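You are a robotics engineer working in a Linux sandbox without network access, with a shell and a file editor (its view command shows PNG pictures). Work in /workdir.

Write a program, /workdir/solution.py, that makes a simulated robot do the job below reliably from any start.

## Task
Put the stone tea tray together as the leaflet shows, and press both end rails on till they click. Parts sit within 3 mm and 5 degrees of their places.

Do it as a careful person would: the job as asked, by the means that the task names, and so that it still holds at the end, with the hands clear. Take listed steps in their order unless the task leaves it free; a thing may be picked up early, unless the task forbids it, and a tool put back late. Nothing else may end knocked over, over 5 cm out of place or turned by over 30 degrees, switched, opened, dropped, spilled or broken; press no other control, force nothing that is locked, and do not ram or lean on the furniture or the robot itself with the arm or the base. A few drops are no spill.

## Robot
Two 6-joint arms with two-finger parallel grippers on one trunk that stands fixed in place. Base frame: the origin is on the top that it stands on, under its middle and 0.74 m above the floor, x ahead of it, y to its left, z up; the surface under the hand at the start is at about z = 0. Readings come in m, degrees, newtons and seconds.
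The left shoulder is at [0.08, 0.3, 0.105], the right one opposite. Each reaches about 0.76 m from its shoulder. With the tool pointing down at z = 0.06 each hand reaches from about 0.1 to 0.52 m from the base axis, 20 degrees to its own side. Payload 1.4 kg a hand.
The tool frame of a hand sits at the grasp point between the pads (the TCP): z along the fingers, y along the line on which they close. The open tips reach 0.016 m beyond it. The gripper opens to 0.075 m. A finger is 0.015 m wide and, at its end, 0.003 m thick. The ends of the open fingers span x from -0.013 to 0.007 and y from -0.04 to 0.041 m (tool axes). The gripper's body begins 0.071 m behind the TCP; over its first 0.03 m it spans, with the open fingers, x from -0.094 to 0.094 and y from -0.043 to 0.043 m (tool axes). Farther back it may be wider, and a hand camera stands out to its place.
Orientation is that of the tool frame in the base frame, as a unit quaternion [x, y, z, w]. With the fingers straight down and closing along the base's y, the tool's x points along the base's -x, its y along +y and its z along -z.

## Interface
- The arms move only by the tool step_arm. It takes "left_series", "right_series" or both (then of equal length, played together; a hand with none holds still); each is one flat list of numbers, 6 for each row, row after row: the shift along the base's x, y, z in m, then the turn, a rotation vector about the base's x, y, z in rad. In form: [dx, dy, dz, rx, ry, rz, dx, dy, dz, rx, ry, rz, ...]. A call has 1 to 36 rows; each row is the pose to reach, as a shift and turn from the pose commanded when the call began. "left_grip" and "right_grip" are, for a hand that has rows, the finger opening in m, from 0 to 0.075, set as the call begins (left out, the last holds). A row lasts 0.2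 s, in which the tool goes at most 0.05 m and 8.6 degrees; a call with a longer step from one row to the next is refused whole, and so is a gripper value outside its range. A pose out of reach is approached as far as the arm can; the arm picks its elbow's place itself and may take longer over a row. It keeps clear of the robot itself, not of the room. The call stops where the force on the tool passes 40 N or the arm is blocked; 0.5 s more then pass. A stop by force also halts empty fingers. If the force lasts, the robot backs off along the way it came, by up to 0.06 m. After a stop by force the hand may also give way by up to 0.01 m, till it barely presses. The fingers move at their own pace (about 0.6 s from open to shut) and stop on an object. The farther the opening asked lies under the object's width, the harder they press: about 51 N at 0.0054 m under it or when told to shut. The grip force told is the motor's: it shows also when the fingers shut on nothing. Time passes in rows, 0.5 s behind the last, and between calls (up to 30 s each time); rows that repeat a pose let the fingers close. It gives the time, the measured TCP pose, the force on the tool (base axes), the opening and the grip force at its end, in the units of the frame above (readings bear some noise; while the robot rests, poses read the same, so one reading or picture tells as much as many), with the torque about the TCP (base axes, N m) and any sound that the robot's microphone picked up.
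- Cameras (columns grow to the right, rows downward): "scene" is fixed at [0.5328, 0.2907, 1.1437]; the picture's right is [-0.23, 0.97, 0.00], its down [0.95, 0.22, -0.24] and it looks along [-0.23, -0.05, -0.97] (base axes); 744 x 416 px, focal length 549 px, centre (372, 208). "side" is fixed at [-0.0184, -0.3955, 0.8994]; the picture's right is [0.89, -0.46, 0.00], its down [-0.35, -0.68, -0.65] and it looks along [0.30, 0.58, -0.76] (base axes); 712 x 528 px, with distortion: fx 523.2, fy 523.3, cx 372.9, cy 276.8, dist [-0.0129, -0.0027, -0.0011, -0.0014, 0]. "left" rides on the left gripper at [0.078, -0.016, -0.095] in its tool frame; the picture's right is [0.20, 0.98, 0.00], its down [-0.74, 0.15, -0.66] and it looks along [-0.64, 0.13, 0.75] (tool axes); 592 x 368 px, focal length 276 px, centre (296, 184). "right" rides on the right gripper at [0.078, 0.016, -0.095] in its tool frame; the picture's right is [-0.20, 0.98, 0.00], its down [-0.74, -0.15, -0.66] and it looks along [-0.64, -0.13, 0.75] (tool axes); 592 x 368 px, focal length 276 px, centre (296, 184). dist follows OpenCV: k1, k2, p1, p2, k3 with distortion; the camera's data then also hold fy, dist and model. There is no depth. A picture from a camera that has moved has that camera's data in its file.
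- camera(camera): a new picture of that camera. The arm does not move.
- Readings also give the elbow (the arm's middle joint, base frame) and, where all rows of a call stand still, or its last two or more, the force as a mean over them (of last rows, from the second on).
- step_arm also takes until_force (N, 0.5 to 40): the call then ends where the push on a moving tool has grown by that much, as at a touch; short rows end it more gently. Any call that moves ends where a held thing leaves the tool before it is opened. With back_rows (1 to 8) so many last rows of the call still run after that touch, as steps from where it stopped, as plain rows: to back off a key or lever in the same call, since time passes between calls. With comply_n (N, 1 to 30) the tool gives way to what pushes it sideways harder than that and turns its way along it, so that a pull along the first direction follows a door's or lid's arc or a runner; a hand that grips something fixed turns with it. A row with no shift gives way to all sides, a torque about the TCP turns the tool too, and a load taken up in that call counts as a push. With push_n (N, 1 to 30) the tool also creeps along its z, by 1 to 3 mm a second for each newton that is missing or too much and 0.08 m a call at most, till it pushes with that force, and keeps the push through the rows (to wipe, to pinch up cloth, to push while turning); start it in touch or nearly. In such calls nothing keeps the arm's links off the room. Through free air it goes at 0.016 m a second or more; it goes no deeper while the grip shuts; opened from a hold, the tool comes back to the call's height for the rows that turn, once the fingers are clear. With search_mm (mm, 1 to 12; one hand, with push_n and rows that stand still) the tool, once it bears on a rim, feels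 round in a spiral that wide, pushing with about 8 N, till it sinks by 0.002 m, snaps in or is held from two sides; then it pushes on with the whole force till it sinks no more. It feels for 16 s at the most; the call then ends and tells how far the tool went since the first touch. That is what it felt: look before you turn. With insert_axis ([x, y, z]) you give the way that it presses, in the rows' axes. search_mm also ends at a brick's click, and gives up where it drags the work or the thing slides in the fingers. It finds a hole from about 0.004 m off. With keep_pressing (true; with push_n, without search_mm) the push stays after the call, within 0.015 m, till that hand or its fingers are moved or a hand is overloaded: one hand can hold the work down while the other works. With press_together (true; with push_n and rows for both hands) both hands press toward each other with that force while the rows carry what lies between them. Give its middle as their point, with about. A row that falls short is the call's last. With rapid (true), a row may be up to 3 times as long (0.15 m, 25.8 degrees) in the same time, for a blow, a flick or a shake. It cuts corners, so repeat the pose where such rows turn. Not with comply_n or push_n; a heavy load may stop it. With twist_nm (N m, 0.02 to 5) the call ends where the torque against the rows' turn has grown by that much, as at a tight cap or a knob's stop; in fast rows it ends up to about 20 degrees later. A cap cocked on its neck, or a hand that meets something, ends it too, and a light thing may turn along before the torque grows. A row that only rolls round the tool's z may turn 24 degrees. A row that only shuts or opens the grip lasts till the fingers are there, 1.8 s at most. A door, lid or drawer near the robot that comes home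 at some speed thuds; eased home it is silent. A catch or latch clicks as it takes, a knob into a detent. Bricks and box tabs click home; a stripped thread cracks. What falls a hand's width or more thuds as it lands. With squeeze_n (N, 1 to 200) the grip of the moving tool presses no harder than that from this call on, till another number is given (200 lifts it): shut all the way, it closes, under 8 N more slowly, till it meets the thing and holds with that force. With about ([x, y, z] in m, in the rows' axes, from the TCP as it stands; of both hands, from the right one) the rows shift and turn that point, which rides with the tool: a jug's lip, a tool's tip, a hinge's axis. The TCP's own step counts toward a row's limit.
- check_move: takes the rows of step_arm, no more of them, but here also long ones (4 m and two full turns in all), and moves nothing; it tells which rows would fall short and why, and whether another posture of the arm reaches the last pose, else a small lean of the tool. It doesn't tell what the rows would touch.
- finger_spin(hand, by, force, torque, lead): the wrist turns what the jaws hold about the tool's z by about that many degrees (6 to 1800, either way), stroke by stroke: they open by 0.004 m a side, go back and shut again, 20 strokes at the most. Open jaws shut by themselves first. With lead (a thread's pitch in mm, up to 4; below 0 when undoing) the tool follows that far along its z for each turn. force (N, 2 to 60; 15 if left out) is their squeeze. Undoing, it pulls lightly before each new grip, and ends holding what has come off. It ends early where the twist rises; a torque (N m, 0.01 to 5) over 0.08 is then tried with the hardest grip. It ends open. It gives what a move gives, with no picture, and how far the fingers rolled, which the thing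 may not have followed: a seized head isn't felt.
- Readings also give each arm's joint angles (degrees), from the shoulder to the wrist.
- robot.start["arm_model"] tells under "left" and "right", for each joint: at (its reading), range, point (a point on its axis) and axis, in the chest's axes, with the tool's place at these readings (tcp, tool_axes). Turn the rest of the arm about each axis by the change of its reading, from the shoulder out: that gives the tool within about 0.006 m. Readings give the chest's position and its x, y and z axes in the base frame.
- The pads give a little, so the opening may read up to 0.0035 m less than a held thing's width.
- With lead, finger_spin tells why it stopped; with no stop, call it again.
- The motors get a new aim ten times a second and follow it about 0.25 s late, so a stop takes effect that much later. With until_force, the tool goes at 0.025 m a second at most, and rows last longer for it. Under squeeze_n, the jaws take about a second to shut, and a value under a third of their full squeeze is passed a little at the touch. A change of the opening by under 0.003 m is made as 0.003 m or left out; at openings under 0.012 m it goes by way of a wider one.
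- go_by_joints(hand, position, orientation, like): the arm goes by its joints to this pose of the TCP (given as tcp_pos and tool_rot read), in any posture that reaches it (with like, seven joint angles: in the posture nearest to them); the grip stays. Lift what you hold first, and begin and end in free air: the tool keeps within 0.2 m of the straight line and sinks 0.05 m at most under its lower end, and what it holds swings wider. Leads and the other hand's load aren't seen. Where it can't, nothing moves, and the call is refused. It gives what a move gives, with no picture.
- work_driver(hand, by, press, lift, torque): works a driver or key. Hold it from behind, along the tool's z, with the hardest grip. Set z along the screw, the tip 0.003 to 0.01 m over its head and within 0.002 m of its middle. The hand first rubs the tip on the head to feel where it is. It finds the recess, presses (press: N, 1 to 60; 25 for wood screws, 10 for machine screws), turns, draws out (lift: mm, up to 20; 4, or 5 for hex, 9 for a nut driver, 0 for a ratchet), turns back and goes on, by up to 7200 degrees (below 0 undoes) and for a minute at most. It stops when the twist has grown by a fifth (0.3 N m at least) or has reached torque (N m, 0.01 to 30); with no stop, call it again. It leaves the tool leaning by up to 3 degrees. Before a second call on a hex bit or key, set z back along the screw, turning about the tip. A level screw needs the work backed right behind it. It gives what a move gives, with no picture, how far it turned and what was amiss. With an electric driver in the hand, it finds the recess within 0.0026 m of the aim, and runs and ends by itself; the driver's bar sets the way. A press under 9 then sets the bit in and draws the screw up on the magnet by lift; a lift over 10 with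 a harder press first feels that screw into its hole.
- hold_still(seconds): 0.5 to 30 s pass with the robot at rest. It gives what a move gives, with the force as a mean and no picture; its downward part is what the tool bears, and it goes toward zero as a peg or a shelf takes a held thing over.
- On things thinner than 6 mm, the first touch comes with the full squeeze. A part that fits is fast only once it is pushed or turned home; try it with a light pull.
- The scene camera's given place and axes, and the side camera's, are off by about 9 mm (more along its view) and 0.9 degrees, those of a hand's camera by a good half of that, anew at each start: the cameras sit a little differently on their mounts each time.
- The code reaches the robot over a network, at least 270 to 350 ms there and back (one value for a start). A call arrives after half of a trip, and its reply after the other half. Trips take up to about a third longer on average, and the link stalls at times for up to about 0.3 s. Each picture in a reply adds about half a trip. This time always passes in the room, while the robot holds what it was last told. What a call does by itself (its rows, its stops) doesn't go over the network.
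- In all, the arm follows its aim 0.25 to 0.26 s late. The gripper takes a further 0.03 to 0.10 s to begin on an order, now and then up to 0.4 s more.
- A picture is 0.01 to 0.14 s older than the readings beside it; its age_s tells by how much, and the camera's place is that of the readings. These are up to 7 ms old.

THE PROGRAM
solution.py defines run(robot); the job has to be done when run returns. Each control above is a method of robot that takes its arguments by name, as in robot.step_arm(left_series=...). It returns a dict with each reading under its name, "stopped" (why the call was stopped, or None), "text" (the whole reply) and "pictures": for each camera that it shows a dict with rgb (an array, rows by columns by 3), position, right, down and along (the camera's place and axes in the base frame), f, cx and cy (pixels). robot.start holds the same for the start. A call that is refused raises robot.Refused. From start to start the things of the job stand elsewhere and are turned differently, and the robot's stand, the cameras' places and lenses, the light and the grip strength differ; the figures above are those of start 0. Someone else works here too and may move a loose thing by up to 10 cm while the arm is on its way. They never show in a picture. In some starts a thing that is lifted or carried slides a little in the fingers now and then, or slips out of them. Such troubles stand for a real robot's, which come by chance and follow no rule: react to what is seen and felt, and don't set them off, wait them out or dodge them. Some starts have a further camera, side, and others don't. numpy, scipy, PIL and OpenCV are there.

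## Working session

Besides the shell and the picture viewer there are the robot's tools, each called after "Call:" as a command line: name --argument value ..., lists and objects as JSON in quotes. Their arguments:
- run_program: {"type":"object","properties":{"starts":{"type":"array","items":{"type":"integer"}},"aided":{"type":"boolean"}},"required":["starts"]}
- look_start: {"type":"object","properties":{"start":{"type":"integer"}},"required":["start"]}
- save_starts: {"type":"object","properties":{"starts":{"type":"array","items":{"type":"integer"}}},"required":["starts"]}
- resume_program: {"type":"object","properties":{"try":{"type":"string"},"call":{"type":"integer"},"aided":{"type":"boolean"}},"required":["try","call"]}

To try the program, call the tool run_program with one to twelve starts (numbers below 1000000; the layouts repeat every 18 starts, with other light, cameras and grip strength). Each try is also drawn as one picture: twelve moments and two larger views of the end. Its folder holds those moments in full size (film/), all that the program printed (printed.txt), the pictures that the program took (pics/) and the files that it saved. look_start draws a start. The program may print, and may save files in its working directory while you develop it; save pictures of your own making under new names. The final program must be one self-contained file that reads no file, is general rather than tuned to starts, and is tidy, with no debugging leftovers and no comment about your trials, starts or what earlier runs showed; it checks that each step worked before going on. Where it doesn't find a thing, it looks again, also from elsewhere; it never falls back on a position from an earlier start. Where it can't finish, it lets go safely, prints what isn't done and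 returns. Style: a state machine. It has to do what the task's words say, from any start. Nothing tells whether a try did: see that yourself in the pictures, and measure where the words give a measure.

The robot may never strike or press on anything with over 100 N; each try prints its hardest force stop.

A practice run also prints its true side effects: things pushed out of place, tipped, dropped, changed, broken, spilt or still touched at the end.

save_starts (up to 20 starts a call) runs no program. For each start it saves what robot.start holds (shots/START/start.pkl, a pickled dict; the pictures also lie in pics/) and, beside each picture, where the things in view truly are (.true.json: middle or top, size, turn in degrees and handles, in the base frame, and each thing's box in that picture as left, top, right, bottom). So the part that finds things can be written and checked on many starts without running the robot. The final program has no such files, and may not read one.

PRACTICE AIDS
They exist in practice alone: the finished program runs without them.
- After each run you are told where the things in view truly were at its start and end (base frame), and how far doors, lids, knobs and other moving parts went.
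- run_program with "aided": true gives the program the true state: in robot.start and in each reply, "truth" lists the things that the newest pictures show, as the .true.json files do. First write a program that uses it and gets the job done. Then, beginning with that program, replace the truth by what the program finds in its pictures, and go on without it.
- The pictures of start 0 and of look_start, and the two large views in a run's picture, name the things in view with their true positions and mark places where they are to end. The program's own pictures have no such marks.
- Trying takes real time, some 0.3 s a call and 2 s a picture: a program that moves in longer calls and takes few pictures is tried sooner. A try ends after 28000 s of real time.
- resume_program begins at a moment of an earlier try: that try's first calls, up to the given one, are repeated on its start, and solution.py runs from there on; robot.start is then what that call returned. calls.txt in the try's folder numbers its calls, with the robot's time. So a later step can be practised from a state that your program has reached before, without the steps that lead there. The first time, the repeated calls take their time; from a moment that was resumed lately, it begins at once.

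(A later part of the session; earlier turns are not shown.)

```bash
cd /workdir; for r in 18 7; do echo == $r; grep -A5 "INSPECT\|FAKE" runs/043_start$r/log.txt | grep "FAKE\|slat OK\|slat FAIL\| off \|INSPECT" | awk '/FAKE/{p=1;print;next} /INSPECT/{q=1;next} p&&q{print} / off /{q=0}' | cut -c1-200; done
```

```text
== 18
132 364 FAKE shift -0.015 blind True
173 471     pale slat OK q0.85/1.0/95 [ 0.2  0.8  0.2 -0.1  0.  -0.2] true-est [ 1.9 -4.1  0.  -0.1]
173 471    off [-0.8  0.1  0.2] ends z [0.2 0.1]
179 498 FAKE shift 0.04 blind True
199 542     pale slat OK q0.70/0.4/95 q0.70/0.5/95 q0.71/0.5/95 [ 0.8  0.7  0.   0.   0.  -0.4] true-est [-38.6  -4.7  16.1   0. ] TILT 4
199 542    off [-0.8  0.7  0. ] ends z [ 0.1 -0. ]
204 566 FAKE shift -0.028 blind True
229 634     pale slat OK q0.72/0.4/95 q0.78/0.8/91 q0.75/0.6/94 [-0.8 -0.1  0.  -0.  -0.  -0.5] true-est [30.5  4.7 16.2  0.2] TILT 4
229 634    off [-0.1  0.8  0. ] ends z [-0.   0.1]
234 658 FAKE shift 0.028 blind True
274 756     pale slat OK q0.75/0.4/95 q0.76/0.5/95 q0.79/0.7/92 [ 0.8  0.  -0.   0.   0.  -0.4] true-est [-27.   -4.1  15.2   0.2] TILT 4
274 756    off [-0.1  0.8 -0. ] ends z [ 0. -0.]
298 835 FAKE shift -0.074 blind True
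328 900     pale slat OK q0.58/0.4/95 q0.69/0.4/95 q0.80/0.5/95 [  4.9   1.9 -12.9   4.8  -5.2   0.2] true-est [-28.5  46.4  27.2  -0.4] TILT 4
328 900    off [ -2.3   4.7 -12.9] ends z [-23.8  -2.1]
366 1012     pale slat OK q0.79/1.0/95 [ 0.7 -0.1  0.2  0.2  0.  -0.2] true-est [ 1.3 -3.9  0.3 -0.1]
366 1012    off [0.1 0.7 0.1] ends z [0.2 0.1]
372 1039 FAKE shift 0.015 blind True
397 1108     dark slat OK q0.85/0.5/95 [ 0.7 -0.7  0.1  0.  -0.   0.5] true-est [-18.5   4.6  15.3  -0.7] TILT 4
397 1108    off [-0.7 -0.7  0.1] ends z [0.1 0.1]
402 1132 FAKE shift -0.04 blind True
474 1307     dark slat OK q0.87/1.0/95 [-0.  -0.3 -0.2 -0.1  0.   0.1] true-est [-1.4  4.5  0.5 -0.3]
474 1307    off [-0.3 -0.  -0.1] ends z [-0.1 -0.2]
== 7
138 374 FAKE shift -0.015 blind True
205 516     pale slat OK q0.99/1.0/90 [ 0.4  0.6 -0.1 -0.2 -0.   0.3] true-est [ 2.1  9.5  0.1 -0.7]
205 516    off [ 0.5 -0.5 -0. ] ends z [-0.1 -0. ]
211 543 FAKE shift 0.04 blind True
243 607     pale slat OK q0.75/0.4/95 q0.78/0.4/95 q0.85/0.5/95 [ 0.3  1.1  0.1 -0.1 -0.  -0.3] true-est [-40.4   8.3  15.9  -0. ] TILT 4
243 607    off [ 1.1 -0.4  0.1] ends z [0.1 0.1]
249 634 FAKE shift -0.028 blind True
273 681     pale slat OK q0.79/0.4/95 q0.82/0.4/95 q0.85/0.5/95 [-0.2 -0.8  0.1  0.1  0.  -0.2] true-est [32.4 -8.4 15.8 -0.1] TILT 4
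273 681    off [ 0.8 -0.3  0.1] ends z [0.1 0.1]
278 704 FAKE shift 0.028 blind True
308 792     pale slat OK q0.97/1.0/87 [ 0.4  0.4 -0.1  0.  -0.   0.2] true-est [-0.7 -9.4  0.  -0.5]
308 792    off [-0.4  0.5 -0.1] ends z [-0.1 -0.1]
332 868 FAKE shift -0.074 blind True
361 940     pale slat OK q0.95/1.0/95 [ 0.8  0.5 -0.1 -0.2  0.   0. ] true-est [ -1.2 -10.3  -0.1  -0.3]
361 940    off [-0.4  0.9 -0. ] ends z [-0.  -0.1]
389 1022 FAKE shift 0.015 blind True
429 1107     dark slat OK q0.93/1.0/90 [ 0.7  0.3  0.  -0.  -0.   0. ] true-est [-15.7 -10.   13.9  -0.3] TILT 4
429 1107    off [-0.3  0.7  0. ] ends z [0. 0.]
452 1182 FAKE shift -0.04 blind True
472 1224     dark slat OK q0.74/0.5/95 q0.76/0.6/95 q0.91/0.9/70 [  2.9 -11.9  -6.6   0.3  -2.7   0.1] true-est [40.8 22.5 20.4 -0.4] TILT 4
472 1224    off [-12.2  -1.5  -6.6] ends z [-12.1  -1. ]
478 1248     dark slat OK q0.40/0.7/96 q0.79/0.5/96 [-1.2  0.7  4.4  0.4 -2.5  0.7] true-est [44.4  9.5  9.4 -0.9] TILT 4
478 1248    off [0.8 1.1 4.4] ends z [-0.9  9.7]
488 1282     dark slat OK q0.82/0.5/95 [-0.2 -0.4  0.1  0.2  0.  -0. ] true-est [42.9 11.  15.8 -0.2] TILT 4
488 1282    off [-0.4  0.2  0.1] ends z [0.1 0.1]
```

```bash
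cd /workdir && wc -l src/* && grep -n "^def \|^class \|    def " src/g_senses.py src/h_job.py src/g_a_study.py
```

```text
   323 src/a_geom.py
   232 src/b_shapes.py
   203 src/c_vision.py
   212 src/d_survey.py
   182 src/e_arm.py
   299 src/f_plan.py
   113 src/g_a_study.py
   200 src/g_senses.py
   662 src/h_job.py
  2426 total
src/g_senses.py:13:def same_place(A, B):
src/g_senses.py:18:class Senses:
src/g_senses.py:21:    def __init__(self, robot):
src/g_senses.py:32:    def holder(self):
src/g_senses.py:35:    def tray_things(self):
src/g_senses.py:39:    def loose_things(self):
src/g_senses.py:43:    def part_things(self):
src/g_senses.py:46:    def hand_things(self):
src/g_senses.py:49:    def unseen_things(self):
src/g_senses.py:54:    def planner(self, with_part=False):
src/g_senses.py:58:    def over_tray(self, T):
src/g_senses.py:61:    def missing(self, kind):
src/g_senses.py:66:    def adopt(self, frame, sighting):
src/g_senses.py:77:    def has_room(self, frame, T, shape):
src/g_senses.py:82:    def match(self, view, frame, shape, doubts, blockers, on_table, good):
src/g_senses.py:97:    def measure(self, view, frame, shape, doubts, blockers, on_table=True, enough=0.55, good=0.9, news=True):
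src/g_senses.py:108:    def look(self, arm):
src/g_senses.py:118:    def hide_leaflet(self, view):
src/g_senses.py:125:    def look_from_above(self):
src/g_senses.py:131:    def see_tray(self, view, doubts=(STILL, spread(4, 4, yaw=1.5), spread(35, 35, yaw=8))):
src/g_senses.py:138:    def see_part(self, view, doubts, **limits):
src/g_senses.py:142:    def see_close(self, view):
src/g_senses.py:147:    def see_held(self, view, news):
src/g_senses.py:153:    def see_neighbours(self, view, T, distance):
src/g_senses.py:162:    def keep(self, view, T):
src/g_senses.py:170:    def is_refuted(self, T):
src/g_senses.py:173:    def find_tray(self, view):
src/g_senses.py:181:    def find_loose(self, overview):
src/g_senses.py:192:    def survey(self):
src/h_job.py:12:def ends_of(shape):
src/h_job.py:16:class Hands(Senses):
src/h_job.py:19:    def __init__(self, robot):
src/h_job.py:25:    def fitter(self):
src/h_job.py:29:    def seat(self):
src/h_job.py:33:    def headroom(self):
src/h_job.py:37:    def other(self, arm):
src/h_job.py:40:    def set_plan(self, plan, relayed):
src/h_job.py:45:    def go(self, arm, goal, gap=None):
src/h_job.py:53:    def joints_for(arm, T):
src/h_job.py:59:    def glide(self, arm, T, **options):
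src/h_job.py:63:    def rise(arm, height):
src/h_job.py:66:    def park(self, arm, where=PARKED[0]):
src/h_job.py:77:    def make_way_for(self, arm):
src/h_job.py:80:    def view_of(self, shape, T, arms=None):
src/h_job.py:99:    def study(self, kind, shape, T, radius, view=None, enough=2.2):
src/h_job.py:113:    def straddle(self, arm, kind, frame, pick, see, wider=0):
src/h_job.py:136:    def gripping(arm, kind):
src/h_job.py:139:    def check_grip(self, arm, kind):
src/h_job.py:143:    def clamp(self, hold, rise):
src/h_job.py:149:    def let_go(self, arm, parent):
src/h_job.py:155:    def over_target(self, height):
src/h_job.py:159:    def holding(self, height):
src/h_job.py:162:    def height_left(self):
src/h_job.py:166:    def off_target(self, height):
src/h_job.py:171:    def near_seat(self, beside, above):
src/h_job.py:177:    def hover(self, height, tolerance):
src/h_job.py:192:    def feel_in(self, before, stroke, scale):
src/h_job.py:207:class Assembly(Hands):
src/h_job.py:212:    def __init__(self, robot):
src/h_job.py:217:    def run(self):
src/h_job.py:228:    def retry(self, state, reason):
src/h_job.py:235:    def take_stock(self):
src/h_job.py:246:    def calibrate(self):
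src/h_job.py:266:    def choose(self):
src/h_job.py:282:    def candidates(self):
src/h_job.py:285:    def is_awkward(self, thing):
src/h_job.py:288:    def turn_to(self, thing):
src/h_job.py:293:    def trace_lost(self):
src/h_job.py:304:    def search(self):
src/h_job.py:321:    def examine(self):
src/h_job.py:334:    def take_up(self):
src/h_job.py:342:    def plan_move(self):
src/h_job.py:366:    def plan_righting(self):
src/h_job.py:379:    def put_off(self):
src/h_job.py:389:    def nudge(self):
src/h_job.py:405:    def plan_pull(self):
src/h_job.py:415:    def draw_tray(self):
src/h_job.py:436:    def approach(self):
src/h_job.py:444:    def grasp(self):
src/h_job.py:461:    def hand_over(self):
src/h_job.py:472:        def see(view):
src/h_job.py:492:    def carry(self):
src/h_job.py:503:    def put_down(self):
src/h_job.py:514:    def set_aside(self):
src/h_job.py:529:    def align(self):
src/h_job.py:541:    def insert(self):
src/h_job.py:559:    def centre(self):
src/h_job.py:577:    def inspect(self):
src/h_job.py:597:    def press(self):
src/h_job.py:610:    def tick_off(self):
src/h_job.py:622:    def recover(self):
src/h_job.py:637:    def finish(self):
src/h_job.py:642:    def lay_down(self):
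src/h_job.py:650:    def give_up(self):
src/h_job.py:661:def run(robot):
src/g_a_study.py:5:def slope(stations, ground):
src/g_a_study.py:14:def body(shape):
src/g_a_study.py:19:def pegs_shown(view, T, shape):
src/g_a_study.py:31:class Study:
src/g_a_study.py:35:    def __init__(self, views, kind, known):
src/g_a_study.py:51:    def resting(self, places, shape):
src/g_a_study.py:65:    def colour_score(self, poses, shape):
src/g_a_study.py:74:    def edge_score(self, views, shape, T):
src/g_a_study.py:88:    def likely_places(self, T, radius):
src/g_a_study.py:90:        def score(places):
src/g_a_study.py:101:    def recognise(self, T, radius):
```

```bash
cd /workdir && cat src/g_senses.py
```

```text
# ---------------------------------------------------------------- what is known of the table

Place = namedtuple("Place", "kind seat")
Fixed = namedtuple("Fixed", "world")
RIM = np.array(list(itertools.product(range(-50, 51, 25), (-95, 95), [54]))) * MM
FREE = np.inf
STILL = spread()
NUDGED = spread(12, 6, yaw=4)


def same_place(A, B):
    """Whether two poses of a bar are about the same, either way round."""
    return (np.abs((inverse(A) @ B)[1, [0, 3]]) < (0.15, 9 * MM)).all() and apart(A, B) < 0.04


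class Senses:
    """What is known of the table, and how pictures add to it."""

    def __init__(self, robot):
        self.robot, self.filter = robot, Filter()
        self.arms = [Arm(robot, self.filter, hand) for hand in SIDE]
        scene = picture_pose(robot.start["pictures"]["scene"])
        self.overhead = Frame(self.filter, scene, spread(7, 7, 12, 0.9, 0.9, 0.9))
        self.tray, self.part = (Frame(self.filter, np.eye(4), STILL) for _ in range(2))
        self.kind = self.leaflet = None
        self.tray_known = False
        self.loose, self.seated, self.refuted, self.bumps, self.greys = [], [], [], [], defaultdict(list)

    @property
    def holder(self):
        return next((arm for arm in self.arms if self.part.parent is arm.tool), None)

    def tray_things(self):
        things = [(self.tray.world @ seat, kind) for kind, seat in self.seated]
        return [(self.tray.world, TRAY), *things] if self.tray_known else []

    def loose_things(self):
        things = [(thing.pose, thing.kind) for thing in self.loose]
        return things + ([(self.leaflet.pose @ turn("y", LEAFLET_LEAN), LEAFLET)] if self.leaflet else [])

    def part_things(self):
        return [(self.part.world, self.kind)] if self.kind else []

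    def hand_things(self):
        return [(self.holder.tool.world, HAND)] if self.holder else []

    def unseen_things(self):
        """The blocks that rails may hide, and whatever has stopped the fingers."""
        blocks = [(level(thing.pose), BLOCK) for thing in self.loose if thing.kind is RAIL]
        return blocks + [(T, BUMP) for T in self.bumps]

    def planner(self, with_part=False):
        things = self.loose_things() + self.tray_things() + self.unseen_things()
        return Planner(things + (self.part_things() + self.hand_things()) * with_part)

    def over_tray(self, T):
        return (np.abs((inverse(self.tray.world) @ T)[:2, 3]) < TRAY.shape.high[:2]).all()

    def missing(self, kind):
        """How many parts of a kind are neither seated nor being worked on."""
        taken = [place.kind.name for place in self.seated] + [self.kind and self.kind.name]
        return len(kind.seats) - taken.count(kind.name)

    def adopt(self, frame, sighting):
        """Sets a frame to a sighting, tied to the camera that made it."""
        rest = spread(z=2, roll=3, pitch=0.7) if sighting.kind is RAIL else spread(z=0.5, roll=0.15, pitch=0.15)
        if sighting.camera is None:
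            frame.reset(sighting.pose, rest + spread(4, 4, yaw=2))
            return
        frame.reset(sighting.pose, rest + spread(150, 150, yaw=20))
        x, y, z = (inverse(frame.world) @ sighting.camera.world)[:3, 3]
        rows = np.array([[1, 0, -x / z, 0, 0, 0], [0, 1, -y / z, 0, 0, 0], [0, 0, 0, 0, 0, 1]])
        self.filter.update(rows / [[5 * MM], [3.5 * MM], [1.5 * DEG]] @ frame.against(sighting.camera), np.zeros(3))

    def has_room(self, frame, T, shape):
        """Whether a thing can be at a pose: not sunk in the table, and not in the place of a seated part."""
        taken = any(same_place(T, seat) and abs(T[2, 3] - seat[2, 3]) < 6 * MM for seat, _ in self.tray_things()[1:])
        return apply(T, shape.corners)[:, 2].min() > -6 * MM and not (taken and frame is self.part)

    def match(self, view, frame, shape, doubts, blockers, on_table, good):
        """Matches a shape in a view. Each doubt is a way in which the thing may have moved; it is
        tried while the match is not good, and the more freedom it gives, the more it has to explain."""
        J, predicted = frame.against(view.camera), inverse(view.camera.world) @ frame.world
        best = believed = None
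        for doubt in doubts:
            if merit(best) < good:
                cov = J @ self.filter.cov @ J.T + covariance(doubt)
                match = Matcher(view, shape, predicted, cov, blockers, on_table).run()
                needed = max(0.45, merit(best)) + 0.03 * np.linalg.matrix_rank(covariance(doubt))
                convincing = merit(match) > needed and self.has_room(frame, view.camera.world @ match.pose, shape)
                if convincing or match and doubt is doubts[0]:
                    best, believed = match, doubt
        return best, believed

    def measure(self, view, frame, shape, doubts, blockers, on_table=True, enough=0.55, good=0.9, news=True):
        """Takes a match in, if it is good enough and a part's ends are where it says. A view that is no
        news counts only if it shows a move."""
        match, believed = self.match(view, frame, shape, doubts, blockers, on_table, good)
        if merit(match) < enough or frame is self.part and match.ends is not None and match.ends < 0.25:
            return None
        if news or believed is not doubts[0]:
            frame.loosen(believed)
            self.filter.update(match.rows @ frame.against(view.camera), match.residual)
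        return match

    def look(self, arm):
        """A picture from the hand; open fingers in it tell how the camera sits on the gripper."""
        view = arm.look()
        if arm.gap > 0.07:
            J = adjoint(inverse(arm.tool.world)) @ (arm.tool.jacobian() - arm.camera.jacobian())
            match = Matcher(view, finger_shape(arm.gap), inverse(arm.camera.local), J @ self.filter.cov @ J.T).run()
            if match and match.quality > 0.45 and self.filter.surprise(match.rows @ J / 2, match.residual / 2) < 16:
                self.filter.update(match.rows @ J / 2, match.residual / 2)
        return arm.hide_fingers(view)

    def hide_leaflet(self, view):
        """Masks the leaflet, whose drawings look like the parts."""
        if self.leaflet:
            face = list(itertools.product([0], np.linspace(-0.21, 0.21, 9), np.linspace(0.01, 0.33, 7)))
            view.hide(apply(inverse(view.camera.world) @ self.leaflet.pose @ turn("y", LEAFLET_LEAN), face), 2)
        return view

    def look_from_above(self):
        view = View(self.robot.camera(camera="scene")["pictures"]["scene"], self.overhead)
        for arm in self.arms:
            arm.hide_from(view)
        return view

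    def see_tray(self, view, doubts=(STILL, spread(4, 4, yaw=1.5), spread(35, 35, yaw=8))):
        blockers = self.tray_things()[1:] + self.part_things() + self.loose_things()[len(self.loose):]
        match = self.measure(view, self.tray, TRAY.shape, doubts, blockers, enough=0.5, good=0.85)
        if match:
            self.greys[view.camera] += list(view.colours_at(apply(self.tray.world, RIM)))
        return match

    def see_part(self, view, doubts, **limits):
        on_table = self.part.parent is None and not self.over_tray(self.part.world)
        return self.measure(view, self.part, self.kind.shape, doubts, self.tray_things(), on_table, **limits)

    def see_close(self, view):
        """Looks at a part that the fingers hide some of; it takes a clear match to believe in a move."""
        return (self.see_part(view, (STILL, spread(8, 3, yaw=2)), enough=0.66, good=0.8)
                or self.see_part(view, [STILL], enough=0.38))

    def see_held(self, view, news):
        """Looks whether the part has slid or swivelled between the fingers."""
        pads = adjoint(pose(apply(inverse(self.part.local), (0, 0, 13 * MM))))
        slides = (STILL, pads * spread(1, 0, 1, 0, 0.5), pads * spread(3, 0, 3, 0, 3), pads * spread(8, 0, 4, 0, 10))
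        return self.see_part(view, slides, enough=0.45, good=0.75, news=news)

    def see_neighbours(self, view, T, distance):
        """Puts right where the loose things near a pose lie."""
        for number, thing in enumerate(self.loose):
            if apart(thing.pose, T) < distance:
                predicted, cov = inverse(view.camera.world) @ thing.pose, covariance(spread(5, 3, 1, 0.5, 0.5, 1.5))
                match = Matcher(view, thing.kind.shape, predicted, cov, self.tray_things()).run()
                if merit(match) > 0.75 and match.ends:
                    self.loose[number] = Sighting(thing.kind, view.camera.world @ match.pose, thing.score)

    def keep(self, view, T):
        """Readies a view of the place round a pose for a later study, by fixing its camera where it is now."""
        self.see_tray(view)
        self.see_neighbours(view, T, 0.3)
        view.grey = np.median(self.greys[view.camera] or [view.grey], axis=0)
        view.camera = Fixed(view.camera.world)
        return view

    def is_refuted(self, T):
        return any(same_place(T, other) for other in self.refuted)

    def find_tray(self, view):
        for sighting in Overview(view).find([TRAY], 0.3, {TRAY: 1}):
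            before = self.tray.world
            self.adopt(self.tray, sighting)
            if self.tray.world[:3, 0] @ before[:3, 0] < 0:
                self.tray.move(turn("z", 180))
            self.tray_known = self.see_tray(view, [STILL]) is not None

    def find_loose(self, overview):
        """The things in an overview that are not known yet."""
        for T, kind in self.tray_things()[:1] + self.loose_things()[:len(self.loose)]:
            overview.claim(T, kind.shape.low, kind.shape.high, 3 * MM)
        wanted = {BLOCK: 2, **{kind: self.missing(kind) for kind in LEAFLET_STEPS}}
        counts = {kind: count and count + len(self.refuted) - sum(thing.kind is kind for thing in self.loose)
                  for kind, count in wanted.items()}
        groups = (([PAN], 0.5), ([BEARER, PALE_SLAT], 0.45), ([RAIL, DARK_SLAT], 0.35), ([BLOCK], 0.7))
        return [thing for kinds, limit in groups
                for thing in overview.find([kind for kind in kinds if counts[kind] > 0], limit, counts)]

    def survey(self):
        """Finds the tray and all that lies about in a picture of the scene camera."""
        view = self.look_from_above()
        if not (self.tray_known and self.see_tray(view)):
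            self.tray_known = False
            self.find_tray(view)
        overview, self.loose = Overview(view), []
        self.leaflet = overview.find_leaflet() or self.leaflet
        self.loose = self.find_loose(overview)
```

```bash
cd /workdir && cat src/h_job.py
```

```text
# ---------------------------------------------------------------- the job

DRAWN_IN = np.array([0, -15.7, 96.3, 84.4, 0, 0])
PARKED = (np.array([140, 25, 57, 82, 0, 0]), np.array([100, -15.7, 96.3, 84.4, 0, 0]))
PAN_BIAS = 1 * MM  # how much nearer than it is a held pan looks to the camera of that hand
PATCH = Shape([[(-140, -70, 0), (140, 70, 50)]], [], BLUE)
PATCHES = [shift(x, y) @ turn("z", 90) for y in (0.45, 0.15, -0.15, -0.45) for x in (0.22, 0.42)]


def ends_of(shape):
    return np.array([(shape.low[0], 0, 0), (shape.high[0], 0, 0)])


class Hands(Senses):
    """The moves and checks that the states of the job share."""

    def __init__(self, robot):
        super().__init__(robot)
        self.todo = [Place(kind, seat) for kind in LEAFLET_STEPS for seat in kind.seats]
        self.plan, self.relayed, self.eyes, self.awkward = None, False, [], []

    @property
    def fitter(self):
        return min(self.arms, key=lambda arm: apart(self.tray.world, arm.base))

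    @property
    def seat(self):
        return self.tray.world @ self.todo[0].seat

    @property
    def headroom(self):
        """How far above the seat a grasp still has to be in easy reach."""
        return self.kind.fit.entry + 0.01

    def other(self, arm):
        return next(other for other in self.arms if other is not arm)

    def set_plan(self, plan, relayed):
        """A plan that leads to the seat follows the tray."""
        self.plan = plan if relayed else plan._replace(target=inverse(self.tray.world) @ plan.target)
        self.relayed = relayed

    def go(self, arm, goal, gap=None):
        if goal is None:
            raise Setback(f"the {arm.hand} arm can't reach there")
        load = [apply(self.part.local, skin(self.kind.shape))] if self.holder is arm else []
        corners = self.planner(with_part=not load).route(arm, goal, arm.gap if gap is None else gap, load)
        arm.travel(corners, **({} if gap is None else arm.opening(gap)))

    @staticmethod
    def joints_for(arm, T):
        goal = arm.tool.readings_for(T)
        if joint_room(goal) < -1.5:
            raise Setback(f"the {arm.hand} arm can't reach there")
        return goal

    def glide(self, arm, T, **options):
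        arm.glide(self.joints_for(arm, T), **options)

    @staticmethod
    def rise(arm, height):
        arm.glide(lifted(arm, arm.tool.world[2, 3] + height))

    def park(self, arm, where=PARKED[0]):
        """Swings an arm out of the way; a held part stays over the table, turned clear of the upper arm."""
        folded, last_swing = DRAWN_IN, 100
        if arm is self.holder:
            folded, last_swing = DRAWN_IN + (0, 0, 0, 0, 0, np.copysign(90, arm.tool.q[5])), 60
            where = folded + (last_swing, 0, 0, 0, 0, 0)
        goal = where * (SIDE[arm.hand], 1, 1, 1, 1, 1)
        if np.abs(arm.tool.q - goal).max() > 3:
            swings = [folded + (swing, 0, 0, 0, 0, 0) for swing in (arm.tool.q[0], last_swing * SIDE[arm.hand])]
            arm.travel([lifted(arm, CRUISE), *swings, goal])

    def make_way_for(self, arm):
        self.park(self.other(arm))

    def view_of(self, shape, T, arms=None):
        """Brings the nearest free hand to where its camera shows a shape well, from a side that it has
        not looked from lately and with the wrist not turned far; None if there is no such place."""
        options, free = [], arms or [arm for arm in self.arms if arm is not self.holder]
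        for arm in sorted(free, key=lambda arm: apart(T, arm.base) - 0.1 * (arm is self.fitter)):
            if len(options) < 15:
                near = raised(arm, level(T) @ DOWN, 0.06, 0.4)
                near = arm.tool.q if near is None or apart(arm.tool.world, T) < 0.12 else near * (1, 1, 1, 1, 1, 0)
                for worth, q, eye in self.planner(with_part=True).viewpoints(arm, shape, T, 0.025):
                    novelty = min([0.15] + [np.linalg.norm(eye - used) for used in self.eyes])
                    options.append((worth * novelty / (1 + np.abs(q - near).max() / 150), arm, q, eye))
        if not options:
            return None
        _, arm, goal, eye = max(options, key=lambda option: option[0])
        self.eyes.append(eye)
        self.make_way_for(arm)
        self.go(arm, goal, Arm.WIDE_OPEN)
        return self.look(arm)

    def study(self, kind, shape, T, radius, view=None, enough=2.2):
        """Looks for a part from three sides of a shape at a pose, and takes it for the part at hand."""
        views = []
        for _ in range(3):
            view = view or self.view_of(shape, T)
            views, view = views + ([self.keep(view, T)] if view else []), None
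        known = self.tray_things() + [(thing.pose, thing.kind) for thing in self.loose if thing.camera is None]
        worth, posture, found = Study(views, kind, known).recognise(T, radius) if views else (0, None, None)
        if worth < enough:
            return False
        self.kind, self.loose = posture, [thing for thing in self.loose if not same_place(thing.pose, found)]
        self.part.reset(found, spread(2, 2, 1.5, 2, 0.7, 0.7))
        return True

    def straddle(self, arm, kind, frame, pick, see, wider=0):
        """Sets the open fingers round a thing, looking and correcting on the way; above it they are opened
        `wider` if there is room, to show its far end."""
        above, gap = shift(z=kind.shape.high[2] - kind.grip.depth + 0.012), kind.grip.width + MARGIN
        wider *= self.planner().distance(apply(frame() @ above @ pick, hand_points(gap + wider))).min() > 4 * MM
        self.go(arm, arm.tool.readings_for(frame() @ above @ pick), gap + wider)
        for lift, tolerance in ((above, 3 * MM), (np.eye(4), 2.5 * MM)):
            if wider and lift is not above:
                arm.grip(gap)
            for attempt in range(4):
                if attempt or lift is not above:
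                    self.glide(arm, frame() @ lift @ pick)
                if not see(self.look(arm)):
                    raise Setback(f"the {kind.name} is not under the hand")
                miss = np.linalg.norm((frame() @ lift @ pick - arm.tool.world)[:3, 3])
                if miss < tolerance:
                    break
            if miss > 2 * tolerance:
                if lift is not above and kind not in (PAN, WALL):
                    self.bumps += [frame() @ pick @ shift(y=side * (arm.gap / 2 + 2 * MM)) for side in SIGNS]
                raise Setback(f"the hand stays {miss / MM:.0f} mm from its place at the {kind.name}")

    @staticmethod
    def gripping(arm, kind):
        return abs(arm.gap - kind.grip.width + 1 * MM) < 2.5 * MM

    def check_grip(self, arm, kind):
        if not self.gripping(arm, kind):
            raise Setback(f"the fingers read {arm.gap / MM:.0f} mm, so they don't hold the {kind.name}")

    def clamp(self, hold, rise):
        """Takes in that shut fingers centre the part and set it straight; it may rise a little as they do."""
        self.part.loosen(spread(0.6, 10, rise, 20, 0.3, 10))
        for _ in range(2):
            self.part.pin(inverse(hold), spread(FREE, 0.4, FREE, 0.7, FREE, 0.3))

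    def let_go(self, arm, parent):
        arm.relax()
        self.part.attach(parent)
        arm.grip(self.kind.grip.width + 8 * MM)
        self.rise(arm, 0.03)

    def over_target(self, height):
        """The pose of the part at a height above the place that it is bound for."""
        return (np.eye(4) if self.relayed else self.tray.world) @ shift(z=height) @ self.plan.target

    def holding(self, height):
        return self.over_target(height) @ inverse(self.part.local)

    def height_left(self):
        """How far the held part still is above its place, at the fingers."""
        return self.plan.arm.tool.world[2, 3] - self.holding(0)[2, 3]

    def off_target(self, height):
        """How far the ends of the part lie from where they would be at a height above its place."""
        ends = ends_of(self.kind.shape)
        return apply(self.part.world, ends) - apply(self.over_target(height), ends)

    def near_seat(self, beside, above):
        if self.relayed:
            return False
        miss = self.off_target(0)
        return np.abs(miss[:, :2]).max() < beside and miss[:, 2].max() < above

    def hover(self, height, tolerance):
        """Looks and corrects till the held part is at a height straight above its seat."""
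        arm = self.plan.arm
        for attempt in range(4):
            self.check_grip(arm, self.kind)
            view = self.look(arm)
            self.see_held(view, not attempt)
            if not self.see_tray(view) and not attempt and not self.see_tray(self.look_from_above()):
                return False
            miss = np.abs(self.off_target(height)).max(0)
            if np.hypot(*miss[:2]) < tolerance and miss[2] < 3 * MM:
                break
            self.glide(arm, self.holding(height))
        return True

    def feel_in(self, before, stroke, scale):
        """Makes one stroke, with its waves scaled; tells whether the part followed."""
        arm, lead = self.plan.arm, np.copysign(1, self.plan.hold[0, 3])
        end, goals = lead * (self.kind.shape.high[0] - 7 * MM), []
        widths, periods = np.transpose([stroke.along, stroke.across, stroke.about])
        for row, (low, high, outward) in enumerate(np.linspace(before.goal, stroke.goal, stroke.rows + 1) * MM):
            along, across, about = scale * widths * np.sin(2 * np.pi * row / periods)
            T = shift(end + lead * outward, 0, low) @ exp(spread(along, across, yaw=about))
            T = T @ turn("y", (high - low) / (2 * end) / DEG) @ shift(-end)
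            T = self.over_target(0) @ T @ inverse(self.part.local)
            goals.append(self.joints_for(arm, T))
        arm.trace(np.vstack([steps(arm.base, arm.tool.q, goals[0], 4 * MM), *goals[1:]]))
        return arm.tool.world[2, 3] - T[2, 3] < 4.5 * MM


class Assembly(Hands):
    """The state machine. Each state is a method that does one step, checks it and returns the
    next state; a `Setback` in any of them leads to `recover`."""
    MOST_SETBACKS, MOST_STEPS, MOST_PULLS = 12, 150, 4

    def __init__(self, robot):
        super().__init__(robot)
        self.calibrated, self.lost, self.pulled = [], None, np.zeros(3)
        self.setbacks = self.steps = self.tries = self.pulls = 0

    def run(self):
        state = self.take_stock
        while state:
            try:
                state = state()
            except (Setback, self.robot.Refused) as trouble:
                state = self.retry(self.recover, trouble)
            self.steps += 1
            if state and (self.setbacks >= self.MOST_SETBACKS or self.steps >= self.MOST_STEPS):
                state = self.give_up()

    def retry(self, state, reason):
        print(f"Setback: {reason}.")
        self.setbacks += 1
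        return state

    # ---- finding things

    def take_stock(self):
        """Clears the scene camera's view and finds the tray and all that lies about."""
        for arm in sorted(self.arms, key=lambda arm: SIDE[arm.hand] * arm.tool.q[0]):
            self.park(arm, PARKED[self.setbacks % 4 == 3])
        self.survey()
        if not self.tray_known:
            return self.search
        if self.holder:
            return self.carry
        return self.inspect if self.kind else self.choose

    def calibrate(self):
        """Learns an arm's errors from views of the tray."""
        arm = next(arm for arm in (self.fitter, *self.arms) if arm not in self.calibrated)
        towards, used, seen = (self.tray.world - arm.base)[:2, 3], [], 0
        bearing = turn("z", np.arctan2(towards[1], towards[0]) / DEG)
        goal = solve_joints(arm.base, arm.base @ bearing @ shift(0.22, 0, 0.06) @ DOWN)
        self.make_way_for(arm)
        while seen < 7 and len(used) < seen + 3:
            self.go(arm, goal, Arm.WIDE_OPEN)
            used.append(goal)
            seen += self.see_tray(self.look(arm), [STILL]) is not None
            views = self.planner().viewpoints(arm, TRAY.shape, self.tray.world, 0.035 if seen else 0.06)
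            novelty = [worth * np.linalg.norm((np.array(used) - q) * (1, 1, 1, 2, 2, 0.5), axis=1).min()
                       for worth, q, _ in views]
            goal = views[np.argmax(novelty)][1] if views else goal + (8, 0, 0, 0, 0, 0)
        if seen < 5 and (arm is self.fitter or self.setbacks < 2):
            raise Setback(f"the {arm.hand} hand's camera doesn't find the tray")
        self.calibrated.append(arm)
        return self.choose

    def choose(self):
        """Chooses the nearest part for the leaflet's next step, once none is lost."""
        if not self.todo:
            return self.finish
        if len(self.calibrated) < len(self.arms):
            return self.calibrate
        if self.lost is not None:
            return self.trace_lost
        things = self.candidates()
        if not things:
            return self.search
        thing = min(things, key=lambda thing: apart(thing.pose, self.fitter.base) - 0.5 * min(thing.score, 0.6)
                    + self.is_awkward(thing))
        self.loose.remove(thing)
        return self.turn_to(thing)

    def candidates(self):
        return [thing for thing in self.loose if thing.kind is self.todo[0].kind and not self.is_refuted(thing.pose)]

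    def is_awkward(self, thing):
        return any(same_place(thing.pose, T) for T in self.awkward)

    def turn_to(self, thing):
        self.adopt(self.part, thing)
        self.kind = thing.kind
        return self.examine

    def trace_lost(self):
        """Looks round the place where a part was lost, lest it stay lying on the tray."""
        kind = self.todo[0].kind
        one_short = len(self.candidates()) < self.missing(kind)
        if self.study(kind, PATCH, level(self.lost), 0.2, enough=2.2 if one_short else 3.2):
            return self.take_up
        if one_short and self.setbacks % 3:
            raise Setback(f"the lost {kind.name} is not found")
        self.lost = None
        return self.choose

    def search(self):
        """Looks all over the table with the hands for what the scene camera doesn't show."""
        kind = self.todo[0].kind if self.tray_known else TRAY
        for patch in PATCHES:
            view = self.view_of(PATCH, patch)
            view = view and self.hide_leaflet(view)
            if view and kind is TRAY:
                self.find_tray(view)
                if self.tray_known:
                    return self.carry if self.holder else self.choose
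            elif view:
                for thing in self.find_loose(Overview(view)):
                    if thing.kind is kind and not self.is_refuted(thing.pose):
                        return self.turn_to(Sighting(kind, thing.pose))
        self.refuted, self.lost = [], self.tray.world if self.tray_known else None
        raise Setback(f"the {kind.name} is not in sight")

    def examine(self):
        """Looks at the part from close by: where exactly it lies, and on which side."""
< truncated lines 323-356 >
...ot any(offers.values()) and kind.grip.spare:
                offers = {arm: planner.picks(arm, kind, source, kind.grip.spare) for arm in self.arms}
            relay = planner.relay(offers, kind, fitter, self.seat, self.headroom)
            if relay.cost + 5 < plan.cost:
                plan, relayed = relay, True
        if plan.cost == np.inf:
            return self.put_off
        self.set_plan(plan, relayed)
        return self.approach

    def plan_righting(self):
        """Chooses a grasp on a fallen part from which the other hand can take it over."""
        planner, best = self.planner(), Plan(np.inf, None, None, None, None)
        for arm in self.arms:
            for cost, hold, pick in planner.picks(arm, self.kind, self.part.world)[:8]:
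                if cost < best.cost:
                    cost += planner.meeting(arm, self.other(arm), self.kind, hold, self.todo[0].kind, self.seat).cost
                    best = Plan(cost, arm, hold, pick, None) if cost < best.cost else best
        if best.cost == np.inf:
            return self.nudge
        self.set_plan(best, True)
        return self.approach

    def put_off(self):
        """Turns to another part and another seat of the same step, which may make room for these."""
        self.awkward.append(self.part.world)
        self.todo.insert(self.missing(self.todo[0].kind), self.todo.pop(0))
        if self.over_tray(self.part.world) or all(self.is_awkward(thing) for thing in self.candidates()):
            return self.plan_move if len(self.awkward) < 2 else self.nudge
        self.loose.append(Sighting(self.kind, self.part.world))
        self.kind = None
        return self.choose

    def nudge(self):
        """Pushes the part along by one end, to where a hand has room to take it."""
        kind, plan = self.kind, self.planner().slide(self.arms, self.kind, self.part.world)
        if plan is None:
            raise Setback(f"neither hand has room to take the {kind.name}")
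        arm = plan.arm
        self.make_way_for(arm)
        self.go(arm, arm.tool.readings_for(shift(z=0.03) @ self.part.world @ plan.pick), 0)
        self.see_close(self.look(arm))
        start, move = self.part.world @ plan.pick, plan.target[:3, 3]
        self.glide(arm, start)
        self.lost, self.kind = pose(move) @ self.part.world, None
        arm.trace(np.array([self.joints_for(arm, pose(share * move) @ start) for share in np.linspace(0, 1, 25)]))
        self.rise(arm, 0.04)
        return self.retry(self.take_stock, f"the {kind.name} had to be moved to make room for the fingers")

    def plan_pull(self):
        """The plan to shift the tray, if seats are awkward to reach and there is room for it by now."""
        arm, tray = self.fitter, self.tray.world
        if self.pulls >= self.MOST_PULLS or self.over_tray(self.part.world):
            return None
        if lean_needed(arm, tray, self.todo) <= (HARD_LEAN if self.pulls else EASY_LEAN):
            return None
        move = Planner(self.loose_things() + self.part_things()).tray_shift(arm, tray, self.todo, self.pulled)
        return None if move is None else self.planner(with_part=True).tray_handle(arm, tray, move)

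    def draw_tray(self):
        """Shifts the tray a little by one of its walls, so that all its seats come within reach."""
        arm, plan, self.pulls = self.plan.arm, self.plan, self.pulls + 1
        self.make_way_for(arm)
        self.straddle(arm, WALL, lambda: self.tray.world @ plan.hold, plan.pick, self.see_tray)
        arm.grip(0)
        self.check_grip(arm, WALL)
        self.tray.attach(arm.tool)
        start = self.tray.world
        try:
            arm.insist(self.joints_for(arm, plan.target @ arm.tool.world))
            arm.relax()
        finally:
            self.pulled = self.pulled + (self.tray.world - start)[:3, 3]
            self.tray.attach(None)
            self.tray.reset(level(self.tray.world), spread(6, 6, 3, 0.3, 0.3, 4))
            arm.grip(WALL.grip.width + 8 * MM)
        self.rise(arm, 0.03)
        self.kind = None
        return self.take_stock

    def approach(self):
        """Sets the open fingers round the part."""
        arm, pick = self.plan.arm, self.plan.pick
        near_end = apply(inverse(pick), ends_of(self.kind.shape))[:, 0].max()
        self.make_way_for(arm)
        self.straddle(arm, self.kind, lambda: self.part.world, pick, self.see_close, 0.016 * (near_end > 0.065))
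        return self.grasp

    def grasp(self):
        """Shuts the fingers, which centre the part between them, and lifts it."""
        arm, rolled = self.plan.arm, not np.allclose(self.plan.pick, self.plan.hold)
        in_place, source = self.kind is PAN and self.near_seat(8 * MM, 3 * MM), self.part.world
        self.part.attach(arm.tool)
        arm.grip(0)
        self.check_grip(arm, self.kind)
        self.clamp(self.plan.hold, 2 if rolled else 0.5)
        self.tries, self.lost, self.bumps, self.eyes = 0, None, [], []
        if in_place:
            return self.centre
        self.rise(arm, 0.025 + self.over_tray(source) * max(0, TRAY.shape.high[2] - source[2, 3]))
        self.check_grip(arm, self.kind)
        if self.kind.upright is not None:
            return self.hand_over
        return self.set_aside if self.relayed else self.align

    def hand_over(self):
        """Rights a part that had fallen over: the other hand takes it by what should be its top."""
        giver, taker, lying, kind = self.holder, self.other(self.holder), self.kind, self.todo[0].kind
        plan = self.planner().meeting(giver, taker, lying, inverse(self.part.local), kind, self.seat)
        if plan.cost == np.inf:
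            return self.retry(self.put_down, f"the {kind.name} can't be handed over with this grasp")
        self.go(giver, giver.tool.readings_for(plan.target @ inverse(self.part.local @ lying.upright)))
        self.check_grip(giver, lying)
        self.see_held(self.look(giver), True)
        upright = Frame(self.filter, lying.upright, spread(1.5, 1.5, 1.5, 1.5, 1, 1), self.part)

        def see(view):
            doubts = (STILL, spread(6, 4, 4, 2, 2, 2))
            return self.measure(view, upright, kind.shape, doubts, self.hand_things(), False, 0.38, 0.8)

        self.go(taker, taker.tool.readings_for(upright.world @ shift(z=0.06) @ plan.hold), kind.grip.width + MARGIN)
        try:
            self.straddle(taker, kind, lambda: upright.world, plan.hold, see)
            taker.grip(0)
            self.check_grip(taker, kind)
            self.kind, self.relayed = kind, False
            self.part.reset(inverse(taker.tool.world) @ upright.world, spread(1.5, pitch=1), taker.tool)
            self.clamp(plan.hold, 1.5)
        finally:
            free = self.other(self.holder)
            free.grip(0.05)
            self.glide(free, free.tool.world @ RETREAT)
        self.check_grip(taker, kind)
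        self.make_way_for(taker)
        return self.carry

    def carry(self):
        """Chooses how to go on with the part in the hand, as it is held now."""
        if self.kind.upright is not None:
            return self.hand_over
        hold = inverse(self.part.local)
        plan = self.planner().transfer(self.holder, self.kind, [(0, hold, hold)], self.seat, self.headroom)
        if self.relayed or plan.cost == np.inf:
            return self.put_down
        self.set_plan(plan, False)
        return self.align

    def put_down(self):
        """Finds a free spot for the held part, so that it can be taken anew."""
        arm, hold, planner = self.holder, inverse(self.part.local), self.planner()
        for seat in (self.seat, None)[self.kind.upright is not None:]:
            taker = arm if seat is None else self.fitter
            plan = planner.relay({arm: [(0, hold, hold)]}, self.kind, taker, seat, self.headroom)
            if plan.cost < np.inf:
                self.set_plan(plan, True)
                return self.set_aside
        raise Setback(f"there is no free spot for the {self.kind.name}")

    def set_aside(self):
        """Lays the part on the free spot from which it is taken again."""
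        arm = self.plan.arm
        self.go(arm, arm.tool.readings_for(self.holding(0.03)))
        self.check_grip(arm, self.kind)
        self.see_held(self.look(arm), True)
        self.glide(arm, self.holding(-3 * MM))
        if self.height_left() > 7 * MM:
            raise Setback(f"the {self.kind.name} stays {self.height_left() / MM:.0f} mm above the table")
        self.let_go(arm, None)
        kind = self.todo[0].kind
        return self.turn_to(Sighting(kind, level(self.part.world, kind.rest)))

    # ---- putting it in

    def align(self):
        """Brings the part over its seat."""
        arm, entry = self.plan.arm, self.kind.fit.entry
        room = min(joint_room(arm.tool.readings_for(self.holding(height))) for height in (0, entry + 7 * MM))
        self.tries += 1
        if room < 0.5 or self.tries > 3:
            return self.retry(self.put_down, f"the {self.kind.name} doesn't go in with this grasp")
        self.go(arm, raised(arm, self.holding(entry), self.holding(entry + 0.02)[2, 3]))
        if not self.hover(entry + 7 * MM, 2.5 * MM):
            return self.retry(self.take_stock, "the tray is not where it was seen")
        return self.insert

    def insert(self):
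        """Feels the part into its seat, the wider the more often that has failed, and lets go of it."""
        arm, fit = self.plan.arm, self.kind.fit
        scale = (0.75 + 0.25 * self.tries) * (-1) ** (self.tries - 1)
        if all(self.feel_in(*pair, scale) for pair in zip(fit.strokes, fit.strokes[1:])):
            self.glide(arm, self.holding(-4 * MM), step=4 * MM)
        self.tray.loosen(spread(0.3, 0.3, yaw=0.07))
        self.check_grip(arm, self.kind)
        height = self.height_left()
        if height > 5.5 * MM:
            arm.relax()
            self.rise(arm, fit.entry + 0.02 - min(height, fit.entry))
            return self.retry(self.align, f"the {self.kind.name} stays {height / MM:.0f} mm above its seat")
        if self.kind is PAN:
            return self.centre
        self.let_go(arm, self.tray)
        return self.inspect

    def centre(self):
        """Sets the pan down anew till it lies in the middle of its play, and lets go of it."""
        arm = self.plan.arm
        aim = middle = PAN_BIAS * arm.tool.world[:2, 0]
        for attempt in range(5):
            view = self.look(arm)
            self.see_held(view, True)
            self.see_tray(view)
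            miss = self.off_target(0).mean(0)[:2] - middle
            if np.linalg.norm(miss) < 1 * MM:
                break
            aim = aim - 0.6 * miss * (attempt > 0)
            for height in (9 * MM, -2 * MM):
                self.glide(arm, shift(*aim) @ self.holding(height), step=4 * MM)
            self.check_grip(arm, self.kind)
        self.let_go(arm, self.tray)
        return self.inspect

    def inspect(self):
        """Looks whether the part sits in its place."""
        arm, fit = self.plan.arm, self.kind.fit
        play = 0.4 + fit.play / MM / 2
        self.part.reset(shift(z=fit.rest) @ self.plan.target, spread(play, play, 0.4, 0.5, 0.15, play / 3), self.tray)
        doubts = (STILL, spread(3, 2, 6, 1.5, 3, 1), spread(6, 8, 10, 3, 5, 4))
        for _ in range(3):
            view = self.view_of(self.kind.shape, self.part.world, [arm])
            if view and self.see_tray(view) and self.see_part(view, doubts, enough=0.5, good=0.72):
                break
        else:
            self.part.attach(None)
            self.lost = self.part.world
            raise Setback(f"the {self.kind.name} is not seen in its seat")
        miss = self.off_target(fit.rest)
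        if np.linalg.norm(miss.mean(0)[:2]) > 2.1 * MM or miss[:, 2].max() > 3 * MM:
            distance = np.linalg.norm(miss, axis=1).max()
            return self.retry(self.plan_move, f"the {self.kind.name} lies {distance / MM:.0f} mm off its seat")
        return self.press if self.kind is RAIL else self.tick_off

    def press(self):
        """Presses the middle of a rail down with shut fingers till it clicks."""
        arm, top = self.plan.arm, self.kind.shape.high[2]
        _, tool = self.planner().fingertips_on(arm, self.over_target(top))
        self.go(arm, arm.tool.readings_for(self.over_target(top + 0.02) @ tool), 0)
        if not self.see_tray(self.look(arm)):
            raise Setback("the tray is not under the hand")
        self.glide(arm, self.over_target(top - 2 * MM) @ tool)
        arm.press((22, 30, 38))
        arm.relax()
        self.rise(arm, 0.03)
        return self.tick_off if arm.clicked else self.retry(self.inspect, "the rail did not click")

    def tick_off(self):
        """Notes the step as done; after trouble, other things may lie elsewhere."""
        state = self.take_stock if self.setbacks and len(self.todo) > 1 else self.choose
        self.seated.append(self.todo.pop(0))
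        self.kind, self.lost, self.setbacks, self.steps = None, None, 0, 0
        self.refuted, self.awkward, self.bumps, self.eyes = [], [], [], []
        for arm in self.arms:
            arm.clicked = False
        return state

    # ---- trouble, and the end

    def recover(self):
        """Takes the hands out of the work, and notes where a part has left them."""
        arm = self.holder
        if arm and not self.gripping(arm, self.kind):
            self.lost = self.part.world
            self.part.attach(self.tray if self.near_seat(6 * MM, self.kind.fit.entry + 0.01) else None)
            arm.grip(self.kind.grip.width + 8 * MM)
        if self.part.parent is None:
            self.kind = None
        for arm in self.arms:
            if arm.tool.world[2, 3] < CRUISE - 0.02:
                arm.relax()
                self.rise(arm, 0.03)
        return self.take_stock

    def finish(self):
        for arm in self.arms:
            self.park(arm)
        print("The tea tray is put together.")

    def lay_down(self):
        """Lowers a held part till it touches something, and lets go of it."""
        arm = self.holder
        floor = arm.tool.readings_for(shift(z=-self.part.world[2, 3]) @ arm.tool.world)
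        if floor is not None:
            arm.play([*steps(arm.base, arm.aim, floor, 5 * MM)], until_force=12)
            self.let_go(arm, None)

    def give_up(self):
        """Lays down what is held, takes the hands away and tells what is left to do."""
        for step in (lambda: self.holder and self.put_down()(), lambda: self.holder and self.lay_down(),
                     *(lambda arm=arm: self.park(arm) for arm in self.arms)):
            try:
                step()
            except (Setback, self.robot.Refused) as trouble:
                print(f"Setback: {trouble}.")
        print("Not done:", ", ".join(kind.name for kind, _ in self.todo) or "parking the arms")


def run(robot):
    Assembly(robot).run()
```

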